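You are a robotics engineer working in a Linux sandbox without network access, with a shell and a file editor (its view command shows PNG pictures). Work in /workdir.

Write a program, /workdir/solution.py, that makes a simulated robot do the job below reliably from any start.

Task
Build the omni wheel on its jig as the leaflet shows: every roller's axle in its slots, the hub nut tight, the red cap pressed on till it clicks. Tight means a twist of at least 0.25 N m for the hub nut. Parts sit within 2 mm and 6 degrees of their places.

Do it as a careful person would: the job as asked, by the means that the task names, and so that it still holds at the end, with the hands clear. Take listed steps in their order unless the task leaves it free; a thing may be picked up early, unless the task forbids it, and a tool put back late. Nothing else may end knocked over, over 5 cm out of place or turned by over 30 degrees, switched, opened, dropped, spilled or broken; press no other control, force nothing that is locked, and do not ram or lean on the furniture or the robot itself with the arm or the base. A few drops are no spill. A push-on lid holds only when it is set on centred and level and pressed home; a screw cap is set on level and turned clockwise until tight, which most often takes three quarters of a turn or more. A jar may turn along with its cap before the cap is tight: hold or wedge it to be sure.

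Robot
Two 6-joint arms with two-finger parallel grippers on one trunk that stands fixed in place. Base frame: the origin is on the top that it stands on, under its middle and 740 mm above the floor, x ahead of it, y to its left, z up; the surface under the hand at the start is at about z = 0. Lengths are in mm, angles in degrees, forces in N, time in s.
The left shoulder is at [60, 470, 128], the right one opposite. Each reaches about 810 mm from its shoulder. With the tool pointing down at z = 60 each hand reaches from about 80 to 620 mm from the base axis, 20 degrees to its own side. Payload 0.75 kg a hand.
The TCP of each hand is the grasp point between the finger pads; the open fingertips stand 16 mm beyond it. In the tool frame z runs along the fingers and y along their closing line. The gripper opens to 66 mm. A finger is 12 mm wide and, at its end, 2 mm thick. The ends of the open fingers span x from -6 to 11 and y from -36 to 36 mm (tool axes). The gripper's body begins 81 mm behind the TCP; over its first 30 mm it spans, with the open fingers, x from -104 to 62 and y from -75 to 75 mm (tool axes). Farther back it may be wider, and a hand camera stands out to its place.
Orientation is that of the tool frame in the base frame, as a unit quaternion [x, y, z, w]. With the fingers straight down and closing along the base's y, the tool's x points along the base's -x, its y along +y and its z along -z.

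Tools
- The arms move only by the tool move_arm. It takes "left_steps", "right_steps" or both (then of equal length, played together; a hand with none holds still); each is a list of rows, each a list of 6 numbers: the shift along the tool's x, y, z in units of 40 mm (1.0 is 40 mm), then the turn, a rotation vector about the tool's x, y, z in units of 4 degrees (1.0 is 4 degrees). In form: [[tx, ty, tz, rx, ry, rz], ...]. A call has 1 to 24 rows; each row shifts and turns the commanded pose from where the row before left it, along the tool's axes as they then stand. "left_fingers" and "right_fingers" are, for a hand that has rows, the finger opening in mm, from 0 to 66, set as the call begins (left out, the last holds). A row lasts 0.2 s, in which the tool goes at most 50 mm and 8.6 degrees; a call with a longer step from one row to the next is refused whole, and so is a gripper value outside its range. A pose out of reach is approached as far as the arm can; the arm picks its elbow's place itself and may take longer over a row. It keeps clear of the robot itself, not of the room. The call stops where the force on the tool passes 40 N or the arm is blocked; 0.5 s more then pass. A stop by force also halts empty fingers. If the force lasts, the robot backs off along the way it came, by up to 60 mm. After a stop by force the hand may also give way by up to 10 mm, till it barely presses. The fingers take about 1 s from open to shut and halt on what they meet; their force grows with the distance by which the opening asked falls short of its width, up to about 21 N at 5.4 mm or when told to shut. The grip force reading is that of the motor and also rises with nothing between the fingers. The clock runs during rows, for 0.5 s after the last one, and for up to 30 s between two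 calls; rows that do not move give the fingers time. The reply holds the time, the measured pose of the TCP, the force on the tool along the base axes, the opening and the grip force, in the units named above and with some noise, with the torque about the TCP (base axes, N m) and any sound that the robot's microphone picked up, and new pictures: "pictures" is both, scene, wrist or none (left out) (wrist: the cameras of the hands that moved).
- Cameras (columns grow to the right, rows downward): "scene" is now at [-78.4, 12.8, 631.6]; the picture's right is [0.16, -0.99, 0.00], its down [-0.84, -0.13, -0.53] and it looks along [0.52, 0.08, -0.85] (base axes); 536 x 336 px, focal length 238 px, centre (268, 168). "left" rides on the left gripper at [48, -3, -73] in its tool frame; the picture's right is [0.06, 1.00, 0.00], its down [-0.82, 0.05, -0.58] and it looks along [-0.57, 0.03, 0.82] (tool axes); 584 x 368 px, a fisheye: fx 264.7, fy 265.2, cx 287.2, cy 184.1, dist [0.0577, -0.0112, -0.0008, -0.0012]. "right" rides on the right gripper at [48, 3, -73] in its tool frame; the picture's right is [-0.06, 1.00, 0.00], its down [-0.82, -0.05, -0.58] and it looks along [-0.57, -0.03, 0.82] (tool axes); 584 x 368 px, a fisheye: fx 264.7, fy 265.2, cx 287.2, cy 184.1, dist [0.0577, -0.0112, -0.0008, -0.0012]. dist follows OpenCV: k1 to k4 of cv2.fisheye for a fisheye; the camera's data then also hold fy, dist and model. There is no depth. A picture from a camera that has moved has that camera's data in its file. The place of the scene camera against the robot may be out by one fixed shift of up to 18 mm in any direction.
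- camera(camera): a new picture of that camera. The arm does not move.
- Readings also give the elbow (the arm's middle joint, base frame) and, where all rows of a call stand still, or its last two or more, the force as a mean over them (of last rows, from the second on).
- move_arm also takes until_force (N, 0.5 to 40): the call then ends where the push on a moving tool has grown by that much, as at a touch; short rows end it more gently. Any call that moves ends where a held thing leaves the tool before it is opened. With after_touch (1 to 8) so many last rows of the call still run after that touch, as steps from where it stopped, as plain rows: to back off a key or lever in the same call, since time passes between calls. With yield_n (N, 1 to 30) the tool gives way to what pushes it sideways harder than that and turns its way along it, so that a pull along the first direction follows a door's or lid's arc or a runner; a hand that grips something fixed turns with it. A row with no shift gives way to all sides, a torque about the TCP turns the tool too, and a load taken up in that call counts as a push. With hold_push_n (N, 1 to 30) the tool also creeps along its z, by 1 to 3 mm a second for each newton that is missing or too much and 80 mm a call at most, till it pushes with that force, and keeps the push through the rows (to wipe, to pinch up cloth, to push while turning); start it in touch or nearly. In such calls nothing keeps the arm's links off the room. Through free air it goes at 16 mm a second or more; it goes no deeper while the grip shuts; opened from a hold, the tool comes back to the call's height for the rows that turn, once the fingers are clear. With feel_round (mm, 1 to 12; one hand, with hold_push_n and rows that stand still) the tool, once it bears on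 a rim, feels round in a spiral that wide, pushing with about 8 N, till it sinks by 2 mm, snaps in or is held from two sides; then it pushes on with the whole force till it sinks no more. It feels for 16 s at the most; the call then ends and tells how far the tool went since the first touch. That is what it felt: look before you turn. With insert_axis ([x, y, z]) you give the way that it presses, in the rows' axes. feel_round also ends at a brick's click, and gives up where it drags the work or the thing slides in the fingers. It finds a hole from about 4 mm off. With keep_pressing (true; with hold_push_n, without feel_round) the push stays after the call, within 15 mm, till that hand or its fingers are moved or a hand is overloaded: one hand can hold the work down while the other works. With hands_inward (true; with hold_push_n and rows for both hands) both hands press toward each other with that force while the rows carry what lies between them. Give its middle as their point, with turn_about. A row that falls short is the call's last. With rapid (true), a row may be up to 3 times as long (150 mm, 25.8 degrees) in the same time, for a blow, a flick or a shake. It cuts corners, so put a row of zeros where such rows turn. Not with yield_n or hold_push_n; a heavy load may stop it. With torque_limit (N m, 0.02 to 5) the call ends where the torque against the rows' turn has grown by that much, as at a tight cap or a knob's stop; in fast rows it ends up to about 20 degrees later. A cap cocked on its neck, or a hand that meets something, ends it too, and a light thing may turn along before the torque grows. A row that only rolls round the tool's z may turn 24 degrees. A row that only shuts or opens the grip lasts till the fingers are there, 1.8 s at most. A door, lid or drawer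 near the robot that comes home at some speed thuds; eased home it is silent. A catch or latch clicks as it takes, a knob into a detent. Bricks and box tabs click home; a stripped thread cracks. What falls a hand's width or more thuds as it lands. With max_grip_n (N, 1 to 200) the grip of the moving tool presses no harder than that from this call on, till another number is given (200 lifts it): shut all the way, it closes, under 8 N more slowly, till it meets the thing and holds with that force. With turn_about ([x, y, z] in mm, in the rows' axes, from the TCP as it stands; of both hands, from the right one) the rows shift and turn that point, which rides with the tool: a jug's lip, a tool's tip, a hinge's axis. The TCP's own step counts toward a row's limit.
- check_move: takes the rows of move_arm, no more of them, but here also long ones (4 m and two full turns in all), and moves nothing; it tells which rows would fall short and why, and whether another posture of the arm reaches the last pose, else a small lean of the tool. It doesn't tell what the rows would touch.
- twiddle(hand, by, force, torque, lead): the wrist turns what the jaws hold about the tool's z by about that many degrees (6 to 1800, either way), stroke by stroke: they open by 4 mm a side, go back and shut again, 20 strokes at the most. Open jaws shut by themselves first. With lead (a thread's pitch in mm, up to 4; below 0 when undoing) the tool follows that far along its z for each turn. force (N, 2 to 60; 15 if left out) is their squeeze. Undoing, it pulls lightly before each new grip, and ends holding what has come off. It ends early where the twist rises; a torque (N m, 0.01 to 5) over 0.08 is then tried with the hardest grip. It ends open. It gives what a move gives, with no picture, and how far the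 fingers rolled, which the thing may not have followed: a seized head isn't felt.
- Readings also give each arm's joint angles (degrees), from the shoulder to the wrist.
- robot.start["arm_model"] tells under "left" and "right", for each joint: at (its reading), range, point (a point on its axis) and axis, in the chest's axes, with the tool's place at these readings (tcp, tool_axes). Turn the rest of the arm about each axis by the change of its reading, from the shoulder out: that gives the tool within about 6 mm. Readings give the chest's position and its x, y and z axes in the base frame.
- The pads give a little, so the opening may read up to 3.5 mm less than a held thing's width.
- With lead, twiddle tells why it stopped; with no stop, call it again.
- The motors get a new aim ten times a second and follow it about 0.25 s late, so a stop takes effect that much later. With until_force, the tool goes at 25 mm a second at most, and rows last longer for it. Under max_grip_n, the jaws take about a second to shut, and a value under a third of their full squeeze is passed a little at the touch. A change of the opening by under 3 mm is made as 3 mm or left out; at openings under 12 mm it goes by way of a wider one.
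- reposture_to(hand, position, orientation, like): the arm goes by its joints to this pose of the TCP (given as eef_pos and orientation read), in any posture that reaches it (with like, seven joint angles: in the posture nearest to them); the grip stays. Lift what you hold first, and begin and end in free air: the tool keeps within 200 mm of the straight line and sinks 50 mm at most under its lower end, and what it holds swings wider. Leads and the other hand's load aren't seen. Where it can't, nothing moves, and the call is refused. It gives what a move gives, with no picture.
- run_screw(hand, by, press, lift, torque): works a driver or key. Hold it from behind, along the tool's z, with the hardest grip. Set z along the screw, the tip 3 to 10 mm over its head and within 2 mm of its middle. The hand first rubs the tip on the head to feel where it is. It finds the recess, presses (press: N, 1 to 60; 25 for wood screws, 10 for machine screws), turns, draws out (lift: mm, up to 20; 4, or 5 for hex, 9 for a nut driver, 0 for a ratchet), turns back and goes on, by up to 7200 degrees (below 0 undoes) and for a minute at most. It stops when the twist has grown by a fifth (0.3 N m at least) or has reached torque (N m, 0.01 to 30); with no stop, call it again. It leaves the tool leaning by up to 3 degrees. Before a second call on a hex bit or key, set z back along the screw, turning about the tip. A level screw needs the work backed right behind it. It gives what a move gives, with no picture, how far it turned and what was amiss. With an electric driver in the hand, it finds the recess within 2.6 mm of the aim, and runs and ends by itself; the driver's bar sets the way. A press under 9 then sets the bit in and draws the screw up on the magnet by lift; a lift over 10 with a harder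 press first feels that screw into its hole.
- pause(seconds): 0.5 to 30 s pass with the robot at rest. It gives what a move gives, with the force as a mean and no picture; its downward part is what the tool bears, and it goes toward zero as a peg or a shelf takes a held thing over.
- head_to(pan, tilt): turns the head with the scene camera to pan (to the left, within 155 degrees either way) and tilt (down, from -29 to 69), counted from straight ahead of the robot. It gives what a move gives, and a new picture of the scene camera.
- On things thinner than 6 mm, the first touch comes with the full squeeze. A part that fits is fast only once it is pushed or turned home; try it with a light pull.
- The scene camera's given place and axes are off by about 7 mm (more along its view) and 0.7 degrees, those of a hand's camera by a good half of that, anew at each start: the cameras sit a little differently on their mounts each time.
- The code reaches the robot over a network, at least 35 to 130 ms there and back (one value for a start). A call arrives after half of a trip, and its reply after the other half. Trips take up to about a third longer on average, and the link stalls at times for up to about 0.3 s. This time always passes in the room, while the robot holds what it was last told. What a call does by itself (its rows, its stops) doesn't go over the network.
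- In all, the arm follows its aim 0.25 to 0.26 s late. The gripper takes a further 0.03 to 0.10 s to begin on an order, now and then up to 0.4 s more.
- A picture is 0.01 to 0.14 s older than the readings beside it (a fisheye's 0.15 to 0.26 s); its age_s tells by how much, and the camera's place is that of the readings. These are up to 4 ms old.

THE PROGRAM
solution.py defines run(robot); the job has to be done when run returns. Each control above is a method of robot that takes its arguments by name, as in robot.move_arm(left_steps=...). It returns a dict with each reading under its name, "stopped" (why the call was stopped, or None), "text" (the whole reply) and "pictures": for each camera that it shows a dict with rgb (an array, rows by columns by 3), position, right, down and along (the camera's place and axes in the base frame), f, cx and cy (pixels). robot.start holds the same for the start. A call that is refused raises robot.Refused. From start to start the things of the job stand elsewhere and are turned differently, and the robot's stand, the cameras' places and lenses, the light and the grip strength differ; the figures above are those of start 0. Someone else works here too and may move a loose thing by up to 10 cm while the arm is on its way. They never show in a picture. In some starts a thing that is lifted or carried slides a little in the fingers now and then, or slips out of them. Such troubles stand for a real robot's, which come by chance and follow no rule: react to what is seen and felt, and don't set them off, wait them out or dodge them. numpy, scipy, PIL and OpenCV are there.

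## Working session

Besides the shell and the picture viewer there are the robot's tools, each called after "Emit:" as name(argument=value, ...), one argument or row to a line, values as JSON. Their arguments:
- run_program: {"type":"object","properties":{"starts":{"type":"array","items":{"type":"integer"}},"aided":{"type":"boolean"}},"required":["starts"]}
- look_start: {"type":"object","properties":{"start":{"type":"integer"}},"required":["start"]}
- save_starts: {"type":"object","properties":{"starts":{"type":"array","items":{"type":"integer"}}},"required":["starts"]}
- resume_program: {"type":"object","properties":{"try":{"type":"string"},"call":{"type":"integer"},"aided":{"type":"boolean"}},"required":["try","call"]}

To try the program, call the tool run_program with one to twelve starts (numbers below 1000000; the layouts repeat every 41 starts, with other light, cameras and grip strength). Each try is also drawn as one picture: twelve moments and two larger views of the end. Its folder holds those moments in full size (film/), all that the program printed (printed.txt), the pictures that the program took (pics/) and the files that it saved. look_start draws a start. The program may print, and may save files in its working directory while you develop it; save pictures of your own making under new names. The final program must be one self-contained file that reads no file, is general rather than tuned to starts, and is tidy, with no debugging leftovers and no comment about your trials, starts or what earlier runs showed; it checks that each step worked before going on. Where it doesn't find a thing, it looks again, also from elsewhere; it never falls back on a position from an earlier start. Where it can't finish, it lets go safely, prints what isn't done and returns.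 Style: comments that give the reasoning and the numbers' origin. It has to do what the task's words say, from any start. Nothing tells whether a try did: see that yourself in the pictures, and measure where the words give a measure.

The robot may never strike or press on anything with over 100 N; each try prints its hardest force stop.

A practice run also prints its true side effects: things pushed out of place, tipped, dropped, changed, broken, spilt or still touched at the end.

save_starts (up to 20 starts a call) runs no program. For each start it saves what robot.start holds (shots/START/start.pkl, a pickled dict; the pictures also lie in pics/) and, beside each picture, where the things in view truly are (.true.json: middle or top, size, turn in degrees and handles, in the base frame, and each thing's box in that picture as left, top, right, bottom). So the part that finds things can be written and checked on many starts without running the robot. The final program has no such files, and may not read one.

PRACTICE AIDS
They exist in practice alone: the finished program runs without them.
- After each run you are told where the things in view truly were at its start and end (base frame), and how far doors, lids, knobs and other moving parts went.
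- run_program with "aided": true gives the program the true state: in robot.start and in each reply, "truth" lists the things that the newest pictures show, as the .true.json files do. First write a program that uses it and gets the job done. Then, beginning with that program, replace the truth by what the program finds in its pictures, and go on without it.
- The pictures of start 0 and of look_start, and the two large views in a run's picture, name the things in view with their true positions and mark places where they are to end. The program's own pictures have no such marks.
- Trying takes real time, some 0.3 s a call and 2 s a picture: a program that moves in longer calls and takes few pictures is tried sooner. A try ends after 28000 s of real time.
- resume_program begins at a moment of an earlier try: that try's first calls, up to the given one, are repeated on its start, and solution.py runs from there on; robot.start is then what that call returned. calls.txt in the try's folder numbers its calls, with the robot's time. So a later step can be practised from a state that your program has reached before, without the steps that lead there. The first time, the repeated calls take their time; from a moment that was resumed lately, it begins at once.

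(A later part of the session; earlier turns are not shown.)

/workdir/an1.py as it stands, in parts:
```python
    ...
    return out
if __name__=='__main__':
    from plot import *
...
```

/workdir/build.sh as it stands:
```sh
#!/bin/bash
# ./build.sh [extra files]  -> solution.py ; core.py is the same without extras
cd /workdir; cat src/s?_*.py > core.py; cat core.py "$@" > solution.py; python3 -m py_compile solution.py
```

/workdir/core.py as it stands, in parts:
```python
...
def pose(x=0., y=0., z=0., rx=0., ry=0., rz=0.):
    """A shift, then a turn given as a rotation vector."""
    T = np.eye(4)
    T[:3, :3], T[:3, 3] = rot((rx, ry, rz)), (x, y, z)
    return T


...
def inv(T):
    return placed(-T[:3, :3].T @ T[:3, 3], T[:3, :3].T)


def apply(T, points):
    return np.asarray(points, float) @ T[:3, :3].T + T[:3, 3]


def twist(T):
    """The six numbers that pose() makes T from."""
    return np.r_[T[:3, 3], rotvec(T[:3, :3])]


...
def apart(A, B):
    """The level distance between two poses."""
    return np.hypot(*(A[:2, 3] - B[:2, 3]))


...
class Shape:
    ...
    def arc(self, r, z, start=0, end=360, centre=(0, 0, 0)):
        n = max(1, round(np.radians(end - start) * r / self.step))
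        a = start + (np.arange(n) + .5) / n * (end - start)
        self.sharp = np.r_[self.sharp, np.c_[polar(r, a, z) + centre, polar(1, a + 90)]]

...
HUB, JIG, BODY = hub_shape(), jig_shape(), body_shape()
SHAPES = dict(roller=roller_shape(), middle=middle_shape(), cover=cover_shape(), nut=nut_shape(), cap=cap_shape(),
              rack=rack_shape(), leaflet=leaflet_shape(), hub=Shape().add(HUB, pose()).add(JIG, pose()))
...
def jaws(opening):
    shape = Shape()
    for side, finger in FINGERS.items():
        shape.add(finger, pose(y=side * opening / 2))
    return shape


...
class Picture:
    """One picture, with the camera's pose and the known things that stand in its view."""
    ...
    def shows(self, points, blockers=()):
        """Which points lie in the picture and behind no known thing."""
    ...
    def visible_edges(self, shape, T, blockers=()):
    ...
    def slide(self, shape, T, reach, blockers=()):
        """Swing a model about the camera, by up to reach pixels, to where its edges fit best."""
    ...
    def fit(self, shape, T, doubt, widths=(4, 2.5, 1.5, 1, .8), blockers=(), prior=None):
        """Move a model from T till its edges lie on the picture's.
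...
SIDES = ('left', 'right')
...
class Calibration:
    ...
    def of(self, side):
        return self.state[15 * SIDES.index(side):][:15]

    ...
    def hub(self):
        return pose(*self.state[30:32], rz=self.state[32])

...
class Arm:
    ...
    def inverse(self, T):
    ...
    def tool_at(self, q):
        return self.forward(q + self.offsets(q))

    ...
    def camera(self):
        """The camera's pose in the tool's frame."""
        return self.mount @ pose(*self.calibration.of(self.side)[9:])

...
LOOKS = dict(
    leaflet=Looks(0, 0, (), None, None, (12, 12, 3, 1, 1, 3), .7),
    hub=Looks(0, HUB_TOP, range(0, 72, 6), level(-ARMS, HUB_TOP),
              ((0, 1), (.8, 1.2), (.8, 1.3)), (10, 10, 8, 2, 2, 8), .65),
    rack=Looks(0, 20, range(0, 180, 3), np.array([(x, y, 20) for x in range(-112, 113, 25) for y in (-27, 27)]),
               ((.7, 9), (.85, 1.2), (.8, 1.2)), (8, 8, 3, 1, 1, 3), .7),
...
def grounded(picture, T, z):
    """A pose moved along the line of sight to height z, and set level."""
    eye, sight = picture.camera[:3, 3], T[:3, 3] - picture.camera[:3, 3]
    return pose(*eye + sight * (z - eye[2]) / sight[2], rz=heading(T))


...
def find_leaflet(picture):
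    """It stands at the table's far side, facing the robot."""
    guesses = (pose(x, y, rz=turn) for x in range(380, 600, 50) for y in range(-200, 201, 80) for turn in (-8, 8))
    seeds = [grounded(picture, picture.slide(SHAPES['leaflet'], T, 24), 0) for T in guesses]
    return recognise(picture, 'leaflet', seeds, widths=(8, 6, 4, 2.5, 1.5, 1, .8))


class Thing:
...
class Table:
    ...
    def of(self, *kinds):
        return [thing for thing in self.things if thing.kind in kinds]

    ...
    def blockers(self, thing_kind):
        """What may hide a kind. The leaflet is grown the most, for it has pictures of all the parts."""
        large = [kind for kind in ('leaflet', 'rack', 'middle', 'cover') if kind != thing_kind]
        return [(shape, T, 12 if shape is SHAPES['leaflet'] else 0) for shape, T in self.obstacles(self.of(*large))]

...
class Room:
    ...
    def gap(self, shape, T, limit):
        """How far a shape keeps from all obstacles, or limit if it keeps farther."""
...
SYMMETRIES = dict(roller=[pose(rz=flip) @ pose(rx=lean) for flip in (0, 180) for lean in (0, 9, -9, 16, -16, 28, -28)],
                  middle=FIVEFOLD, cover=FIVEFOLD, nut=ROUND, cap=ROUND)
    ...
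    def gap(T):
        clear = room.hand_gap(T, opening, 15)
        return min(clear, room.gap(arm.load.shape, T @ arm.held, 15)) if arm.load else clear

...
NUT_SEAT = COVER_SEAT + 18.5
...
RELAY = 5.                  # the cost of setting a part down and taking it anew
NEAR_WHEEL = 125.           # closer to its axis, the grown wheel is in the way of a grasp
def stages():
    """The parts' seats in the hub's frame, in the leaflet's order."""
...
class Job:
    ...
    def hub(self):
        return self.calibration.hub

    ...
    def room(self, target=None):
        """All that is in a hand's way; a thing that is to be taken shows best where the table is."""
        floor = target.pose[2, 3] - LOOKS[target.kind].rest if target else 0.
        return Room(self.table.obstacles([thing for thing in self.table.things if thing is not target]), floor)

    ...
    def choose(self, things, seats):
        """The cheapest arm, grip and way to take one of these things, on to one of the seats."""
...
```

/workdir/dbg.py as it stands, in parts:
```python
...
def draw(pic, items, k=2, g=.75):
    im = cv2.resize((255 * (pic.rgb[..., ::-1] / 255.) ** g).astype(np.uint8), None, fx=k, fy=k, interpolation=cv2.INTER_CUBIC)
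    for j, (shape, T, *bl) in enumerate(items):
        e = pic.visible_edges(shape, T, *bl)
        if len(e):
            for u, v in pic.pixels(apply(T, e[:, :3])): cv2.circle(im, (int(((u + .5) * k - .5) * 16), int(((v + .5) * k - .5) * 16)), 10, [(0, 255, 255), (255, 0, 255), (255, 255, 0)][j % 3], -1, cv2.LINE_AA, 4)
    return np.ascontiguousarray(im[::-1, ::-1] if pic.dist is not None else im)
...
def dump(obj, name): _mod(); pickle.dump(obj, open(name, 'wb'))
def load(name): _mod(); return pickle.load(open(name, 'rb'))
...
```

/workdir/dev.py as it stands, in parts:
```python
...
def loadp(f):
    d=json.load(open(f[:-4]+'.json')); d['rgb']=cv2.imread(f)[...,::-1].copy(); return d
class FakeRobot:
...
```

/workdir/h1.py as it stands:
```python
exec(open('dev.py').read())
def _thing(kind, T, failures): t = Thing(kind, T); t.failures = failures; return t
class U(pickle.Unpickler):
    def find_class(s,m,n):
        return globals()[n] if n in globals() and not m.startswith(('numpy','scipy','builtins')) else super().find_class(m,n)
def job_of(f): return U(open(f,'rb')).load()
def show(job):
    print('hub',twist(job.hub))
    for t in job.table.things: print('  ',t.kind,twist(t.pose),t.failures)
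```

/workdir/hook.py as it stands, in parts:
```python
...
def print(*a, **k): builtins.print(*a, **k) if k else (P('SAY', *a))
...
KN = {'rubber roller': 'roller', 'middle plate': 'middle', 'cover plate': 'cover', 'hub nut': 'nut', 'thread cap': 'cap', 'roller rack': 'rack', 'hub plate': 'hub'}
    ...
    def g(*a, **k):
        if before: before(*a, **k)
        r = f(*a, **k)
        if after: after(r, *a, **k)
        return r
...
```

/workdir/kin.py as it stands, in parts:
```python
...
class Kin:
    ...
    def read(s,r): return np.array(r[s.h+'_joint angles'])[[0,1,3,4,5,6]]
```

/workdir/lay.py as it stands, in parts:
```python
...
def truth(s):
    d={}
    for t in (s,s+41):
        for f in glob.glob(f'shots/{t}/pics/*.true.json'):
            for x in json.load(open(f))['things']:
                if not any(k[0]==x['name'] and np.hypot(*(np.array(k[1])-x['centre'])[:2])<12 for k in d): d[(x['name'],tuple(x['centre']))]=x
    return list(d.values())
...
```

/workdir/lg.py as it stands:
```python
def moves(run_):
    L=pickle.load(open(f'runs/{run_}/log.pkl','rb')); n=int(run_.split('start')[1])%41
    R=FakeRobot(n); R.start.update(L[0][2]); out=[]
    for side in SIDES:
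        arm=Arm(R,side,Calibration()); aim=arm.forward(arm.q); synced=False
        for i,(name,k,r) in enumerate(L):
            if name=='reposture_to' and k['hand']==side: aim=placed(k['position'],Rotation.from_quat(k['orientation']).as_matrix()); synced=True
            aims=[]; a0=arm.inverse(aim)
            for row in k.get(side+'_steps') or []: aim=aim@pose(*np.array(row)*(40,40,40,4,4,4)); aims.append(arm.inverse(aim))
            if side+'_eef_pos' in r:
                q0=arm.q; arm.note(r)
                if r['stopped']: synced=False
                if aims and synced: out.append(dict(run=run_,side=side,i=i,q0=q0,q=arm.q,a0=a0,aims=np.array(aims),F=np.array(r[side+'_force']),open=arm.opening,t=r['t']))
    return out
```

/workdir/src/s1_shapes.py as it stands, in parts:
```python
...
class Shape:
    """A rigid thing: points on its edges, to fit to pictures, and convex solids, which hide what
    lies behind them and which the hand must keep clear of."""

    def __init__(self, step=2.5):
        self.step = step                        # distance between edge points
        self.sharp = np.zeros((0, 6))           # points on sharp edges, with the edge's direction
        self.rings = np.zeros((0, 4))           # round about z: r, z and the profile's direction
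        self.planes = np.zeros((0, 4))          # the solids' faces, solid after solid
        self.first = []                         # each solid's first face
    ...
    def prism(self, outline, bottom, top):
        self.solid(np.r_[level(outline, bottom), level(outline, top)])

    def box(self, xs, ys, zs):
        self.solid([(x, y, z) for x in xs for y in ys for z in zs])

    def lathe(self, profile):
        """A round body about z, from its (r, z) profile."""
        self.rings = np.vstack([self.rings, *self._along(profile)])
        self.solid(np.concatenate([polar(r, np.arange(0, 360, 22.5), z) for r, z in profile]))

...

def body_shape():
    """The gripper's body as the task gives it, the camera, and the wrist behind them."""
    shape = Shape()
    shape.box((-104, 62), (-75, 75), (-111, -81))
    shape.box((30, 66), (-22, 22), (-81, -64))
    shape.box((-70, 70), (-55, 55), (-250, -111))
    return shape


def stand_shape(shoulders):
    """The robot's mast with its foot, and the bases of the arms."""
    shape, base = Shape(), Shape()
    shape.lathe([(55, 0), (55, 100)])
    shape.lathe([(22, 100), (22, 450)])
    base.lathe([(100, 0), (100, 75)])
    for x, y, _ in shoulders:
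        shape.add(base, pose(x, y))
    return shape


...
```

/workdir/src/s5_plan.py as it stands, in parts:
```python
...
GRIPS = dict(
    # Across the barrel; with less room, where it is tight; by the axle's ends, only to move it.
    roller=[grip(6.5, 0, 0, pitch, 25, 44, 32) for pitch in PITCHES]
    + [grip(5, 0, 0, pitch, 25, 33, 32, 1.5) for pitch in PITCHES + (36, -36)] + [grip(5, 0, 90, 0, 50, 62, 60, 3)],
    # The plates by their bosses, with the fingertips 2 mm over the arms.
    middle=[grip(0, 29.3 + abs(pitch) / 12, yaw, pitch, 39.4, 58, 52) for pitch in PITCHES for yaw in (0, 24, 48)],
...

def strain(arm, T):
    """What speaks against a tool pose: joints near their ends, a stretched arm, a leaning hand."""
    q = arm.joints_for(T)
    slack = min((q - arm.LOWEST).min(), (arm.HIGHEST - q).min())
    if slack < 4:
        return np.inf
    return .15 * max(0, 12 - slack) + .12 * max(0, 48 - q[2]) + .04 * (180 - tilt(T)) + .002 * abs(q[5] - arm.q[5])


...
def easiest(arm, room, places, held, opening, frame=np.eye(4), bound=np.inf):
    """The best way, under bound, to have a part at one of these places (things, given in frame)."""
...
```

View /workdir/v/a.png

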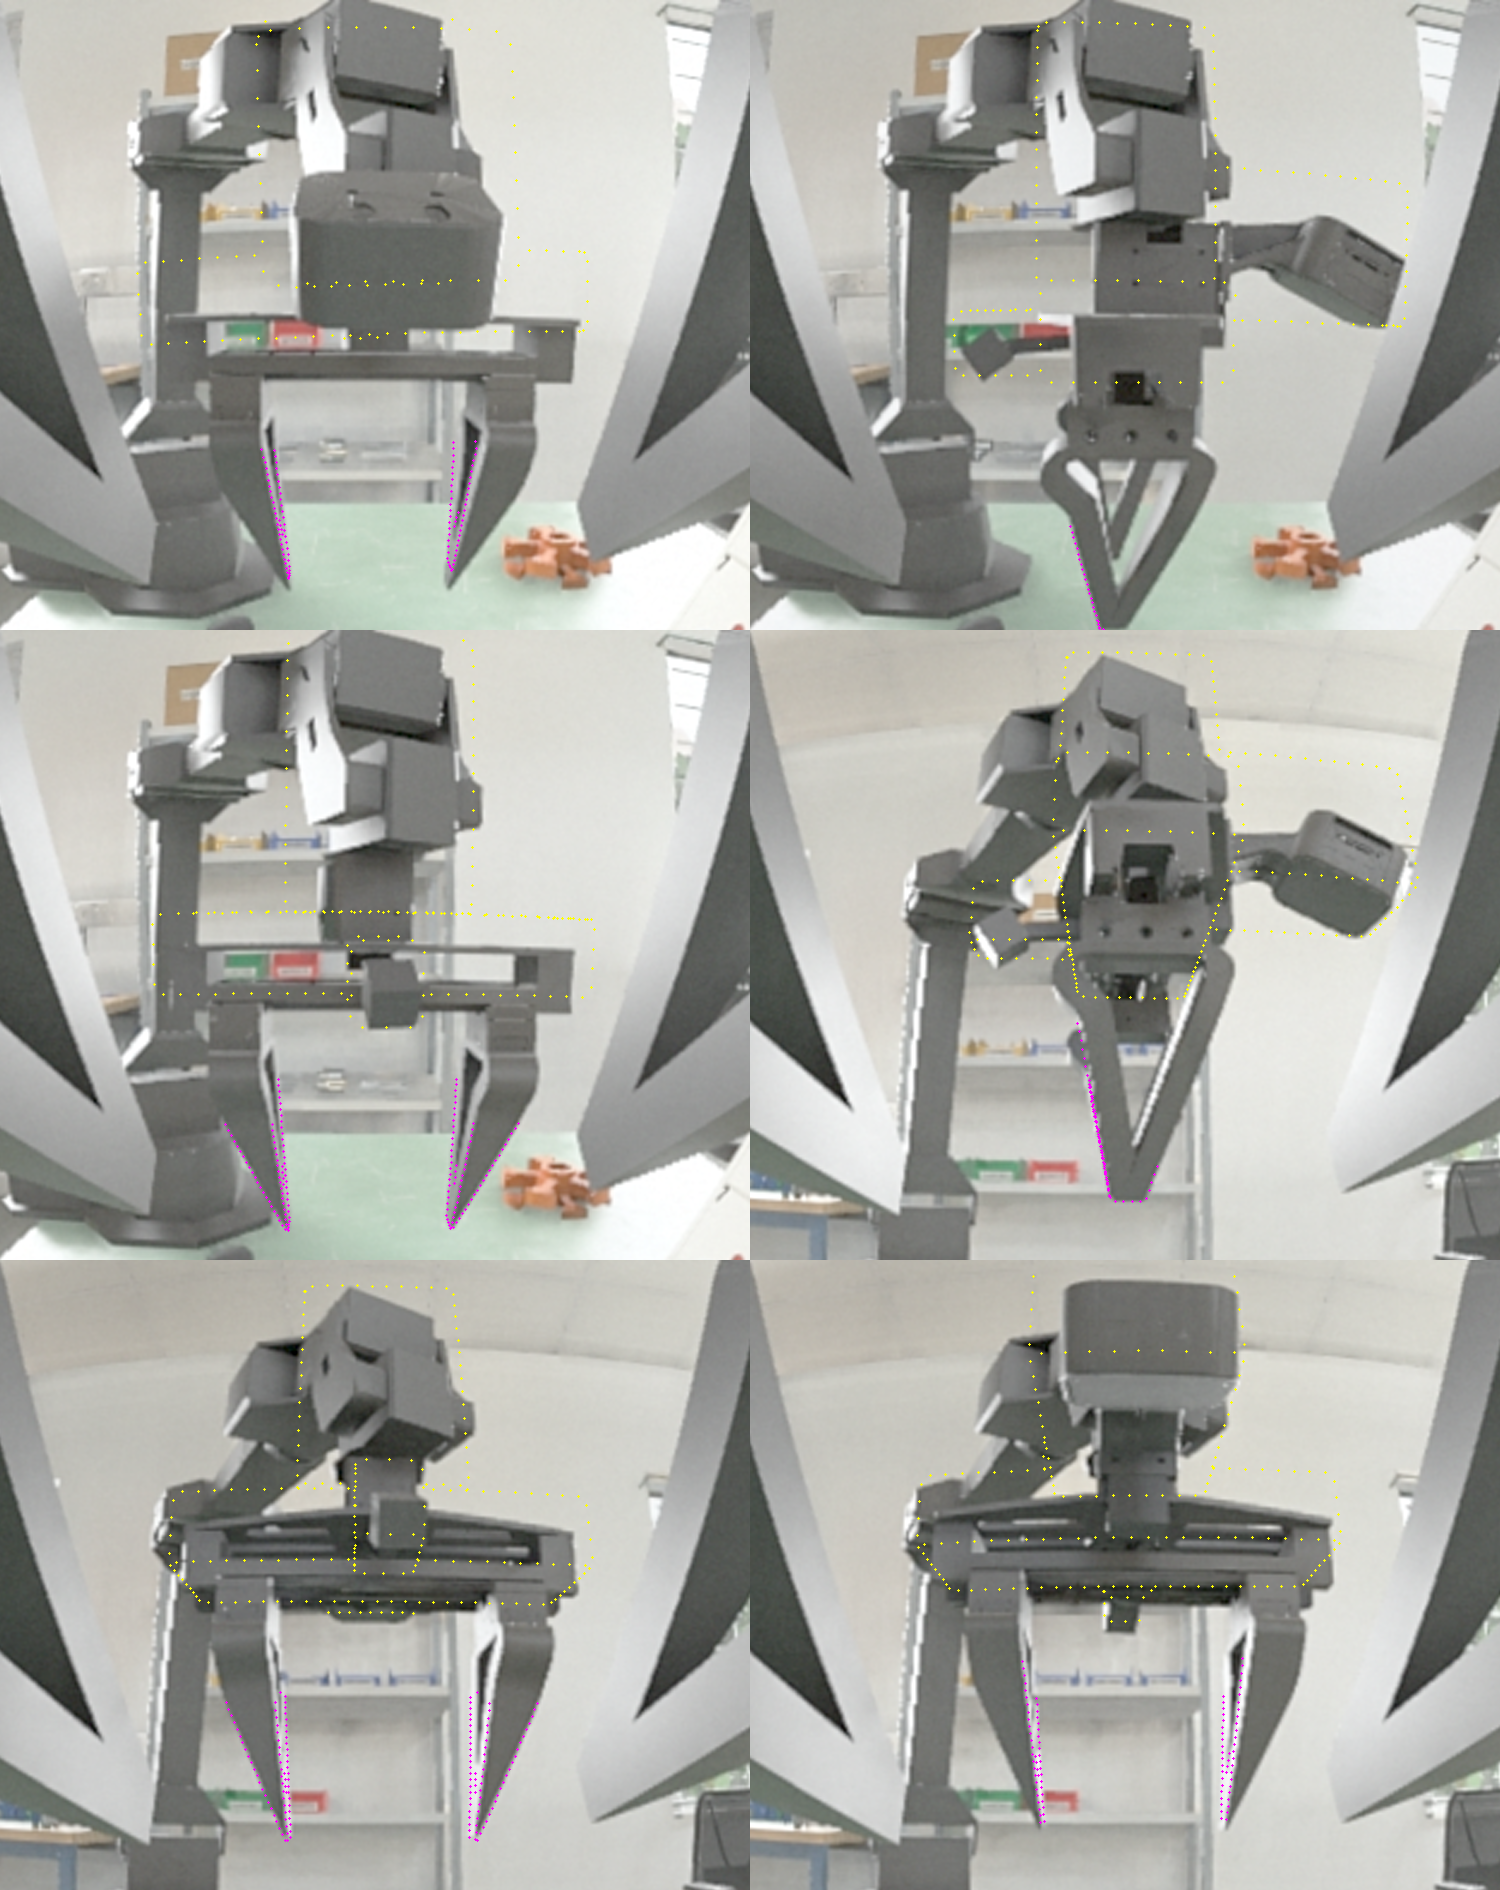

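```bash
cd /workdir && python3 - <<'E'
import re
s=open('src/s1_shapes.py').read()
a=s.index('def body_shape'); b=s.index('def stand_shape')
s=s[:a]+'''def body_shape():
    """The gripper's body, as the other hand's camera shows it: a cross within the task's figures."""
    shape = Shape()
    shape.prism([(m * x, n * y) for x, y in ((37, 15), (26, 75)) for m in (1, -1) for n in (1, -1)], -108, -72)
    shape.box((26, 64), (-13, 13), (-100, -70))         # the fisheye camera
    shape.box((-106, -26), (-27, 27), (-140, -93))      # a housing on the other side
    shape.lathe([(48, -235), (48, -108)])               # the wrist
    return shape


'''+s[b:]
open('src/s1_shapes.py','w').write(s)
s=open('src/s5_plan.py').read()
s=s.replace('''    if slack < 4:
        return np.inf
''','''    if slack < 4 or behind_mast(arm, T):
        return np.inf
''')
s=s.replace('''def strain(arm, T):''','''def behind_mast(arm, T):
    """Whether the forearm would come within 20 mm of the mast; both are about 50 mm thick."""
    line = np.linspace(arm.shoulder, apply(T, (0, 0, -arm.links[2])), 40)
    return np.hypot(line[:, 0], line[:, 1]).min() < 70


def strain(arm, T):''')
open('src/s5_plan.py','w').write(s)
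E
./build.sh dbg.py hook.py
cat > g8.py <<'E'
exec(open('dev.py').read())
import time,os
def layout(n):
    f=f'v/lay{n}.pkl'
    if not os.path.exists(f):
        scene=Picture(FakeRobot(n).start['pictures']['scene']); pickle.dump((lay.truth(n),[x.pose for x in find_leaflet(scene)[:1]]),open(f,'wb'))
    return pickle.load(open(f,'rb'))
def job_for(n,rng=None):
    tr,leaf=layout(n); job=Job(FakeRobot(n))
    for x in tr:
        k=KN.get(x['name'])
        if k=='hub': job.calibration.state[30:]=x['centre'][0]+1.5,x['centre'][1],180
        elif k and k!='leaflet':
            T=pose(*x['centre'][:2],x['centre'][2]+.5 if k=='roller' else 0,rz=x['yaw']+(90 if k=='rack' else 0))
            if rng: T=pose(*rng.normal(0,1,2))@T
            job.table.things.append(Thing(k,T))
    job.table.things+=[Thing('leaflet',T) for T in leaf]
    return job
if __name__=='__main__':
  for n in map(int,sys.argv[1:]):
    job=job_for(n); out=[]; t0=time.time()
    if job.hub[0,3]==0: print(n,'no hub'); continue
    for t in [t for t in job.table.of('nut','cap','middle','cover') if apart(t.pose,job.hub)<NEAR_WHEEL]:
        try: arm,g,way=job.choose([t],[]); out.append(f'early-{t.kind}:{way.cost:.1f}')
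        except Trouble as e: out.append('EARLY '+str(e))
        job.table.things.remove(t)
    for name,seats in job.stages:
        if seats[0].kind=='cap': job.table.built[-1].pose=pose(z=NUT_SEAT)
        for _ in seats:
            free=[s for s in seats if s not in job.table.built]; th=job.table.of(seats[0].kind)
            if not th: job.table.built.append(free[0]); out.append('-'); continue
            try: arm,g,way=job.choose(th,free)
            except Trouble as e: out.append(str(e).upper()+str([twist(t.pose)[[0,1,5]].round() for t in th])); job.table.built.append(free[0]); continue
            job.table.things.remove(way.place); job.busy=arm
            w=easiest(arm,job.room(),free,g.held,g.after,job.hub,RELAY+2); job.table.built.append(w.place or free[0])
            out.append(f"{way.place.kind[:2]}{arm.side[0].upper()}{[x is g for x in GRIPS[way.place.kind]].index(True)}:{way.cost:.1f}/{w.cost:.1f}" if way.cost>2 or w.cost>2.5 else '.')
    print(n,job.hub[:2,3].round(),' '.join(out),flush=True)
E
(python3 g8.py $(seq 0 20) > v/o1 2>&1 &  python3 g8.py $(seq 21 40) > v/o2 2>&1; wait); cat v/o1 v/o2
```

```text
0 [300. 100.] early-cap:0.1 . . . . . . . . . . . . . -
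1 [250. 100.] early-cap:0.2 . . . . . . . . . . . . . -
2 [300. 100.] . . . . . . . . . . roL0:3.0/0.5 . . .
3 [250. -50.] early-nut:0.0 . . . . . . . . . . . . - caL0:0.0/3.5
4 [300.  50.] . . . . . . . . . . . . . .
5 [250.  50.] . . . . . . . . . . . . . .
6 [300. 100.] early-cap:0.1 . . . . . . . . . . roR0:0.1/inf . . -
7 [300.   0.] . roR2:2.2/0.7 . . . . . . . . . . . .
8 [300.  50.] early-nut:0.2 early-cap:0.0 . . . . . . . . . . . . - -
9 [250. -50.] early-cap:0.5 . . . . . . . . . . . . . -
10 [300.   0.] . . . . . . . . . roR5:3.4/0.4 roL12:1.3/inf . . .
11 [300.  50.] . . . . . . . . . . . . . .
12 [ 300. -100.] . . . . . . . . . . . . . caL0:0.0/inf
13 [300.   0.] . . . . . . . . . . . . . .
14 [300.   0.] early-cap:0.8 . . . . . . . . . . roL0:2.3/0.5 . . -
15 [300. -50.] . . . . . . . . . . roR12:2.4/inf . . .
16 [250.  50.] early-cap:0.0 . . . . . . . . . . roR12:0.5/inf . . -
17 [300.   0.] . . . . . . . . . . . . . .
18 [300. 100.] early-cap:2.4 . . . . roL5:4.8/0.6 . . . . . roR0:0.2/inf . . -
19 [300. 100.] early-nut:0.5 early-cap:0.0 . . . . . . . . . . roL11:3.2/2.7 . - -
20 [300.   0.] . . . . . . . . . . NO ROLLER CAN BE REACHED[array([463.,  90., -42.])] . . .
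21 [300.   0.] early-cap:0.0 . . . . . . . . . . . . . -
22 [ 300. -100.] . . . . . . . . . . roL4:2.1/1.8 . . caL0:0.0/inf
23 [300.  50.] . . . . . . . . . . roR0:0.1/inf . . .
24 [250.  50.] . . . . . . . . . . . . . .
25 [250. -50.] . . . . . . . . . . NO ROLLER CAN BE REACHED[array([ 93., -12., 165.])] . . caL0:0.0/3.5
26 [300.   0.] . . . . . . . . . . roR2:2.2/1.0 . . .
27 [ 300. -100.] early-nut:0.0 . . . . . . . . . roL0:0.1/inf roL0:0.2/inf . - caL0:0.0/inf
28 [300. 100.] early-cap:0.0 . . . . . . . . . . . . . -
29 [300. 100.] . . . . . . . . . . . . . .
30 [300. 100.] . . . . . . . . . . roL5:3.4/0.4 . . .
31 [ 300. -100.] . . . . . . . . . . . . . caL0:0.0/inf
32 [300.   0.] early-cap:1.6 . . . . . . . . . . roL2:0.7/2.7 . . -
33 [300. 100.] early-cap:1.0 . . . . . . . . . . . . . -
34 [300.   0.] early-cap:0.0 . . . . . . . . . . roR12:0.2/inf . . -
35 [300.   0.] early-cap:0.2 . . . . . . . . . . . . . -
36 no hub
37 [300.   0.] . . . . . . . . . . . . . .
38 [300.   0.] . . . . . . . . . . . . . .
39 [300.   0.] . . . . . . . . . . . . . .
40 no hub
```

```bash
cd /workdir && cat > h3.py <<'E'
src=open('g8.py').read(); exec(src[:src.index("if __name__")])
n=int(sys.argv[1]); job=job_for(n); t=min(job.table.of('roller'),key=lambda t:np.hypot(*(t.pose[:2,3]-eval(sys.argv[2])))); job.table.things=[x for x in job.table.things if x.kind!='roller' or x is t]
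for _,seats in job.stages[:2]: job.table.built+=seats
for x in job.table.things: print(x.kind,twist(x.pose))
room=job.room(t)
for arm in job.arms:
  for gi in (0,1,2,3,4,10,11,12):
    g=GRIPS['roller'][gi]; out=[]
    for turn in SYMMETRIES['roller']:
        T=t.pose@turn@inv(g.held); s=strain(arm,T)
        out.append(f"{min(s,9):.0f}/{room.gap(jaws(g.before),T,9):.0f}/{room.gap(BODY,T,30):.0f}/{apply(T, jaws(g.before).corners)[:, 2].min()-room.floor:.0f}" if s<9 else '-')
    print(arm.side[0],gi,' '.join(out))
E
python3 h3.py 20 463,90; python3 h3.py 25 93,-12
```

```text
roller [463.   90.   12.5   0.    0.  -42. ]
middle [219. 370.   0.   0.   0.  10.]
cover [ 359. -319.    0.   -0.   -0. -158.]
nut [ 489. -318.    0.    0.    0.  -89.]
cap [ 385.  317.    0.   -0.   -0. -157.]
rack [ 340. -170.    0.    0.    0.    0.]
leaflet [472.61   5.41   1.25   0.03  -0.     0.63]
l 0 1/-9/-24/6 1/-8/-13/2 1/-17/-36/2 2/-7/-5/-0 1/-24/-46/-0 2/-4/6/-5 2/-35/-56/-5 - - - - - 3/-32/-47/-5 3/-4/5/-5
l 1 - - - - - - - - - - - 2/-6/19/-1 1/-24/-35/-5 2/-4/5/-5
l 2 1/-6/1/5 1/-9/14/2 1/-8/-13/2 1/-7/18/-1 1/-15/-24/-1 1/-4/5/-5 1/-27/-44/-5 - - - - - - -
l 3 - - - - - - - - - 3/-8/27/1 2/-4/-8/-2 2/-6/18/-2 2/-15/-24/-6 2/-3/3/-6
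l 4 1/-7/13/4 1/-8/25/1 1/-4/-0/1 1/-7/15/-1 1/-6/-11/-1 2/-4/2/-5 2/-18/-28/-5 - - - - - - -
l 10 - - - - - - - - 3/-6/13/3 3/-3/27/3 2/-6/3/1 2/-2/19/1 2/-3/-13/-2 2/0/3/-2
l 11 3/-5/24/5 2/-4/26/3 2/-6/11/3 2/-2/19/1 2/-6/1/1 2/0/3/-2 2/-5/-16/-2 - - - - - - -
l 12 1/-15/-19/8 1/-8/-4/7 1/-22/-37/7 1/-8/3/6 1/-28/-45/6 2/-9/14/6 2/-38/-46/6 1/-12/-9/8 1/-19/-19/7 1/-7/-0/7 1/-24/-27/6 2/-8/6/6 2/-35/-41/6 2/-9/-15/6
r 0 - - - - - - - - - - - - - -
r 1 - - - - - - - - - - - - - -
r 2 - - - - - - - - - - - - - -
r 3 - - - - - - - - - - - - - -
r 4 - - - - - - - - - - - - - -
r 10 - - - - - - - - - - - - - -
r 11 - - - - - - - - - - - - - -
r 12 - - - - - - - - - - - - - -
roller [ 93.  -12.   12.5   0.    0.  165. ]
middle [462. 342.   0.   0.   0.  73.]
cover [ 243. -411.    0.    0.    0.  128.]
nut [ 420. -319.    0.    0.    0.   -8.]
cap [ 121.  203.    0.   -0.   -0. -123.]
rack [ 290. -220.    0.    0.    0.    0.]
leaflet [445.59 -54.94   0.22   0.66  -0.27   3.37]
l 0 0/9/-22/6 1/9/-17/2 1/9/-21/2 1/9/-5/-0 1/9/-21/-0 2/9/4/-5 - 0/9/-8/6 0/9/-11/2 0/9/-9/2 1/9/-15/-0 1/9/-9/-0 - 1/9/-4/-5
l 1 - - - 1/-6/-14/-1 - 2/-5/-14/-5 - 0/9/2/5 1/9/-1/1 1/9/3/1 1/9/-1/-1 1/9/3/-1 - 1/9/7/-5
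l 2 1/9/-12/5 1/9/-13/2 1/9/-12/2 1/9/0/-1 1/9/-13/-1 2/9/19/-5 - - - - - 1/4/-21/-1 - 2/4/-18/-5
l 3 - - - - - 2/-12/-23/-6 - 1/9/-9/4 1/9/-11/1 1/9/-11/1 2/9/-14/-2 1/9/-11/-2 - 2/9/-10/-6
l 4 1/9/5/4 1/9/5/1 1/9/6/1 2/9/5/-1 2/9/9/-1 2/9/6/-5 - - - - - - - 2/-9/-30/-5
l 10 - - - - - 2/-26/-32/-2 - 1/9/-23/5 2/9/-22/3 2/9/-23/3 4/9/-22/1 2/9/-23/1 - 2/9/-21/-2
l 11 2/9/-7/5 2/9/-10/3 2/9/-6/3 2/9/-10/1 4/9/-6/1 3/9/-7/-2 - - - - - - - 2/-18/-39/-2
l 12 0/-16/-4/8 1/-19/-8/7 1/-15/-10/7 1/-19/-10/6 1/-19/-14/6 1/-16/-10/6 - 1/-19/-4/8 1/-17/-9/7 1/-19/-9/7 2/-14/-14/6 1/-19/-10/6 - 1/-14/-10/6
r 0 0/9/-22/6 1/9/-17/2 1/9/-21/2 1/9/-5/-0 1/9/-21/-0 2/9/4/-5 2/9/-6/-5 0/9/-8/6 0/9/-11/2 0/9/-9/2 1/9/-15/-0 1/9/-9/-0 2/9/-11/-5 2/9/-4/-5
r 1 - - - - - 2/-5/-14/-5 1/-5/-19/-5 1/9/2/5 1/9/-1/1 1/9/3/1 1/9/-1/-1 1/9/3/-1 2/9/-0/-5 1/9/7/-5
r 2 1/9/-12/5 1/9/-13/2 1/9/-12/2 1/9/0/-1 1/9/-13/-1 1/9/19/-5 2/9/1/-5 - - - - - 1/5/-24/-5 2/4/-18/-5
r 3 - - - - - - 2/-12/-29/-6 1/9/-9/4 1/9/-11/1 1/9/-11/1 1/9/-14/-2 1/9/-11/-2 1/9/-17/-6 2/9/-10/-6
r 4 1/9/5/4 1/9/5/1 1/9/6/1 1/9/5/-1 1/9/9/-1 2/9/6/-5 2/9/11/-5 - - - - - 2/-10/-39/-5 -
r 10 - - - - - - 2/-26/-41/-2 1/9/-23/5 2/9/-22/3 2/9/-23/3 2/9/-22/1 2/9/-23/1 2/9/-23/-2 2/9/-21/-2
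r 11 2/9/-7/5 2/9/-10/3 2/9/-6/3 2/9/-10/1 2/9/-6/1 2/9/-7/-2 2/9/-5/-2 - - - - - 3/-20/-44/-2 -
r 12 - - - - 2/-19/-14/6 - 2/-19/-18/6 0/-19/-4/8 0/-17/-9/7 0/-19/-9/7 1/-14/-14/6 1/-19/-10/6 1/-18/-18/6 2/-14/-10/6
```

```bash
cd /workdir && ls runs/022_start1/pics | head -5; ls runs/022_start1/pics | wc -l; cat > h5.py <<'E'
exec(open('h1.py').read())
def replay(run,jobf=None):
    jobs=sorted(glob.glob(run+'/job*.pkl'),key=lambda f:int(f.split('job')[-1][:-4])); job=job_of(jobf or jobs[-1]); out=[]
    LOGS=pickle.load(open(run+'/log.pkl','rb'))
    for f in sorted(glob.glob(run+'/pics/*.png')):
        side=f.split('_')[-1][:-4]
        if side not in SIDES: continue
        d=loadp(f); a=job.arms[SIDES.index(side)]; p=Picture(d); q=a.inverse(p.given@inv(a.mount)); T=a.tool_at(q); p.camera=T@a.camera; p.tool=T; p.name=f.split('/')[-1]; p.side=side; out.append(p)
    return job,out
if __name__=='__main__':
    job,P=replay('runs/022_start1')
    S=Shape(6)
    for r,z in((55,0),(55,100),(22,100),(22,200),(22,300)): S.arc(r,z)
    good=[p for p in P if p.shows(np.array([[0,0,50.],[50,0,0],[0,0,100]])).all()]
    good.sort(key=lambda p:np.hypot(*p.camera[:2,3])); print([(p.name,p.camera[:3,3].round()) for p in good])
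    cv2.imwrite('v/a.png',np.vstack([np.hstack([draw(p,[(S,pose())],1.3,.55) for p in good[i:i+2]]) for i in (0,2,4)]))
E
rm -f v/a.png; python3 h5.py
```

```text
000_left.json
000_left.png
000_right.json
000_right.png
000_scene.json
222
[('477_left.png', array([ 82.,  56., 182.])), ('481_left.png', array([ 81.,  58., 243.])), ('437_right.png', array([150.,   9., 234.])), ('433_right.png', array([150.,   9., 234.])), ('429_right.png', array([150.,   9., 233.])), ('408_right.png', array([150.,   7., 154.])), ('412_right.png', array([150.,   7., 214.])), ('425_right.png', array([151.,   8., 233.])), ('416_right.png', array([151.,   8., 231.])), ('420_right.png', array([151.,   8., 232.])), ('484_left.png', array([157.,  12., 160.])), ('119_left.png', array([176., 131., 169.])), ('128_left.png', array([176., 132., 138.])), ('012_left.png', array([220., 145., 298.])), ('442_left.png', array([-16., 301., 169.])), ('152_left.png', array([307., 153., 166.])), ('132_left.png', array([308., 151., 145.])), ('138_left.png', array([309., 151., 138.])), ('130_left.png', array([309., 151., 160.])), ('230_left.png', array([315., 164., 153.])), ('247_left.png', array([315., 165., 159.]))]
```

View /workdir/v/a.png

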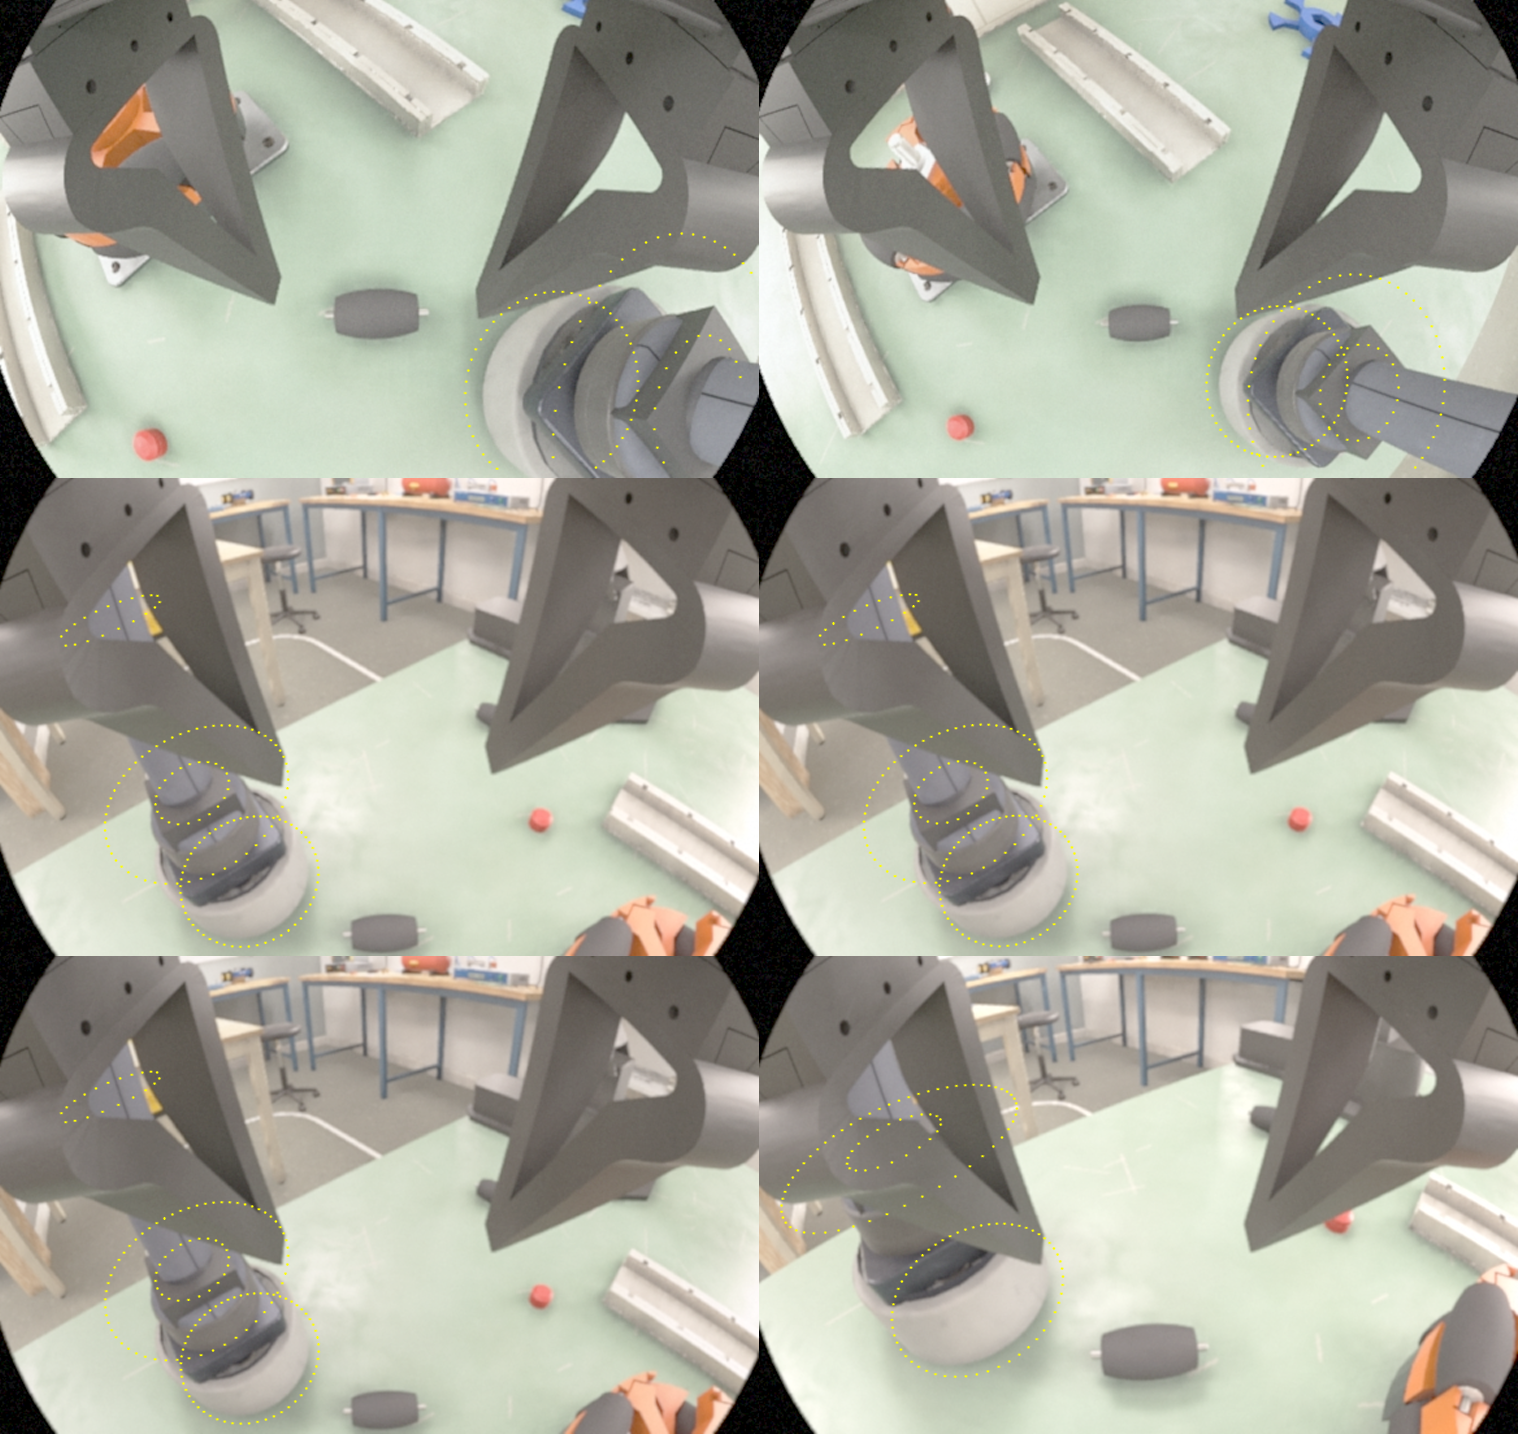

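```bash
cd /workdir && cat > h6.py <<'E'
src=open('h5.py').read(); exec(src[:src.index("if __name__")])
job,P=replay('runs/022_start8'); sh=SHAPES['rack']; bl=job.table.blockers('rack')
for p in P:
    p.blockers.append((jaws(44),p.tool,1.))
    T0=pose(341,-121,0); res=[]
    if len(p.visible_edges(sh,T0,bl))<50: continue
    for seed in (grounded(p,p.slide(sh,T0,12,bl),0),T0,T0@pose(y=-10),T0@pose(y=10)):
        f=p.fit(sh,seed,LOOKS['rack'].doubt,blockers=bl); res.append(f'{f.score:.2f} {twist(f.pose)[:3].round()}')
    print(p.name,f.count,round(np.sqrt(f.spread[:2,:2].trace()),1),' | '.join(res))
E
python3 h6.py | awk 'NR%2==0' | tail -42
```

```text
000_right.png 243 1.6 0.87 [ 341. -122.    0.] | 0.87 [ 341. -122.    0.] | 0.46 [ 342. -132.   -1.] | 0.64 [ 341. -112.    0.]
012_left.png 246 1.5 0.82 [ 341. -121.   -2.] | 0.82 [ 341. -121.   -2.] | 0.61 [ 340. -133.   -2.] | 0.59 [ 341. -109.   -1.]
018_left.png 198 1.3 0.82 [ 341. -121.    0.] | 0.82 [ 341. -121.    0.] | 0.54 [ 342. -125.    0.] | 0.55 [ 341. -110.   -0.]
023_left.png 72 3.9 0.79 [ 342. -122.   -2.] | 0.80 [ 342. -119.   -1.] | 0.79 [ 342. -122.   -2.] | 0.81 [ 341. -117.    0.]
028_left.png 303 2.8 0.83 [ 341. -122.   -2.] | 0.83 [ 341. -122.   -2.] | 0.83 [ 341. -124.   -3.] | 0.83 [ 341. -121.   -1.]
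037_right.png 82 2.1 0.97 [ 339. -121.   -0.] | 0.97 [ 339. -121.   -0.] | 0.77 [ 341. -133.    0.] | 0.63 [ 340. -114.    1.]
044_right.png 55 3.3 0.87 [ 343. -122.   -1.] | 0.87 [ 342. -121.   -1.] | 0.69 [ 342. -128.   -1.] | 0.63 [ 341. -114.   -0.]
053_right.png 45 3.9 0.64 [ 317. -123.   -1.] | 0.86 [ 341. -124.   -0.] | 0.86 [ 340. -124.    0.] | 0.61 [ 341. -117.   -0.]
058_right.png 232 1.2 0.92 [ 342. -123.   -1.] | 0.92 [ 342. -123.   -1.] | 0.65 [ 342. -129.   -1.] | 0.53 [ 342. -115.   -1.]
063_right.png 130 2.1 0.86 [ 333. -124.   -3.] | 0.89 [ 338. -124.   -2.] | 0.59 [ 341. -135.   -2.] | 0.51 [ 340. -112.   -1.]
072_right.png 108 3.5 0.74 [ 343. -123.   -0.] | 0.72 [ 341. -123.   -0.] | 0.43 [ 341. -128.   -1.] | 0.41 [ 344. -112.    0.]
088_right.png 136 3.5 0.69 [ 337. -124.   -1.] | 0.70 [ 336. -123.   -0.] | 0.66 [ 342. -129.   -4.] | 0.41 [ 345. -110.    1.]
107_right.png 326 1.6 0.80 [ 344. -124.   -1.] | 0.80 [ 344. -124.   -1.] | 0.63 [ 344. -134.   -1.] | 0.52 [ 342. -112.    0.]
112_right.png 271 2.3 0.88 [ 338. -129.   -3.] | 0.89 [ 345. -128.   -3.] | 0.88 [ 347. -128.   -3.] | 0.50 [ 341. -112.    1.]
126_right.png 220 4.2 0.72 [ 332. -126.   -4.] | 0.69 [ 341. -126.   -4.] | 0.35 [ 338. -127.   -0.] | 0.45 [ 340. -111.   -1.]
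134_right.png 198 5.3 0.70 [ 336. -127.   -2.] | 0.66 [ 343. -126.   -2.] | 0.70 [ 338. -128.   -3.] | 0.43 [ 341. -111.    1.]
154_left.png 108 3.5 0.82 [ 342. -123.   -1.] | 0.82 [ 342. -122.   -1.] | 0.84 [ 343. -124.   -2.] | 0.82 [ 342. -120.    0.]
165_left.png 104 3.8 0.67 [ 341. -118.   -1.] | 0.67 [ 341. -119.   -1.] | 0.64 [ 342. -122.   -2.] | 0.66 [ 341. -117.   -1.]
169_left.png 169 8.5 0.70 [ 333. -124.   -3.] | 0.67 [ 341. -124.   -3.] | 0.39 [ 341. -130.   -0.] | 0.65 [ 341. -121.   -1.]
187_left.png 183 8.4 0.79 [ 333. -125.   -3.] | 0.78 [ 341. -125.   -3.] | 0.46 [ 341. -131.   -0.] | 0.75 [ 341. -123.   -2.]
226_left.png 93 4.0 0.86 [ 342. -118.    0.] | 0.86 [ 341. -120.   -1.] | 0.62 [ 339. -131.   -1.] | 0.86 [ 342. -117.    1.]
266_right.png 121 1.1 0.91 [ 342. -120.    0.] | 0.91 [ 342. -120.    0.] | 0.44 [ 344. -125.   -1.] | 0.55 [ 343. -113.   -1.]
275_right.png 105 1.2 0.91 [ 342. -120.    0.] | 0.93 [ 342. -120.    1.] | 0.41 [ 342. -132.    0.] | 0.42 [ 343. -112.   -1.]
280_right.png 109 8.1 0.86 [ 337. -124.   -2.] | 0.85 [ 341. -124.   -2.] | 0.66 [ 341. -133.    0.] | 0.53 [ 341. -111.   -0.]
293_right.png 129 8.1 0.88 [ 340. -123.   -3.] | 0.88 [ 341. -123.   -3.] | 0.68 [ 341. -130.    2.] | 0.48 [ 341. -111.   -0.]
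301_left.png 189 1.4 0.80 [ 341. -121.   -1.] | 0.80 [ 341. -121.   -1.] | 0.82 [ 341. -121.   -1.] | 0.46 [ 341. -112.   -1.]
316_left.png 220 1.3 0.73 [ 342. -121.   -1.] | 0.73 [ 342. -121.   -1.] | 0.45 [ 342. -129.    1.] | 0.48 [ 342. -109.    0.]
335_left.png 191 1.4 0.76 [ 341. -121.   -0.] | 0.76 [ 341. -121.   -0.] | 0.76 [ 341. -121.   -1.] | 0.46 [ 341. -113.   -1.]
348_left.png 52 5.8 0.91 [ 340. -118.    0.] | 0.91 [ 342. -121.   -0.] | 0.67 [ 341. -131.   -0.] | 0.91 [ 339. -117.    1.]
352_left.png 66 2.8 0.93 [ 342. -121.   -1.] | 0.93 [ 342. -121.   -1.] | 0.66 [ 340. -129.    1.] | 0.49 [ 340. -114.    0.]
373_left.png 76 2.4 0.89 [ 343. -122.   -2.] | 0.89 [ 343. -122.   -2.] | 0.43 [ 340. -127.    1.] | 0.56 [ 341. -114.    0.]
427_left.png 115 8.7 0.87 [ 348. -120.   -0.] | 0.87 [ 341. -122.   -1.] | 0.87 [ 341. -125.   -2.] | 0.59 [ 341. -111.   -1.]
441_left.png 170 8.6 0.87 [ 347. -122.   -0.] | 0.87 [ 341. -122.   -0.] | 0.56 [ 341. -131.    0.] | 0.56 [ 341. -112.   -1.]
449_right.png 64 8.1 0.92 [ 345. -121.   -0.] | 0.92 [ 341. -122.   -0.] | 0.34 [ 341. -128.    1.] | 0.42 [ 341. -115.    1.]
460_right.png 129 1.6 0.89 [ 339. -121.   -1.] | 0.89 [ 339. -121.   -1.] | 0.43 [ 343. -128.    4.] | 0.43 [ 341. -113.    1.]
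469_right.png 131 1.8 0.88 [ 339. -121.   -1.] | 0.88 [ 339. -121.   -1.] | 0.61 [ 342. -129.    2.] | 0.40 [ 337. -112.   -4.]
476_right.png 132 8.0 0.91 [ 342. -120.   -2.] | 0.90 [ 341. -119.   -2.] | 0.47 [ 341. -130.   -3.] | 0.51 [ 341. -111.   -0.]
484_right.png 199 8.0 0.71 [ 350. -119.   -3.] | 0.69 [ 342. -119.   -3.] | 0.55 [ 344. -127.    1.] | 0.57 [ 341. -110.    1.]
493_right.png 206 3.5 0.81 [ 340. -118.   -5.] | 0.79 [ 340. -118.   -5.] | 0.48 [ 340. -128.    4.] | 0.56 [ 338. -110.    0.]
501_right.png 206 3.5 0.81 [ 338. -118.   -5.] | 0.81 [ 337. -118.   -5.] | 0.51 [ 342. -127.    3.] | 0.58 [ 343. -110.    1.]
509_right.png 211 3.0 0.86 [ 351. -118.   -5.] | 0.85 [ 337. -118.   -5.] | 0.45 [ 340. -128.    3.] | 0.55 [ 340. -111.    1.]
```

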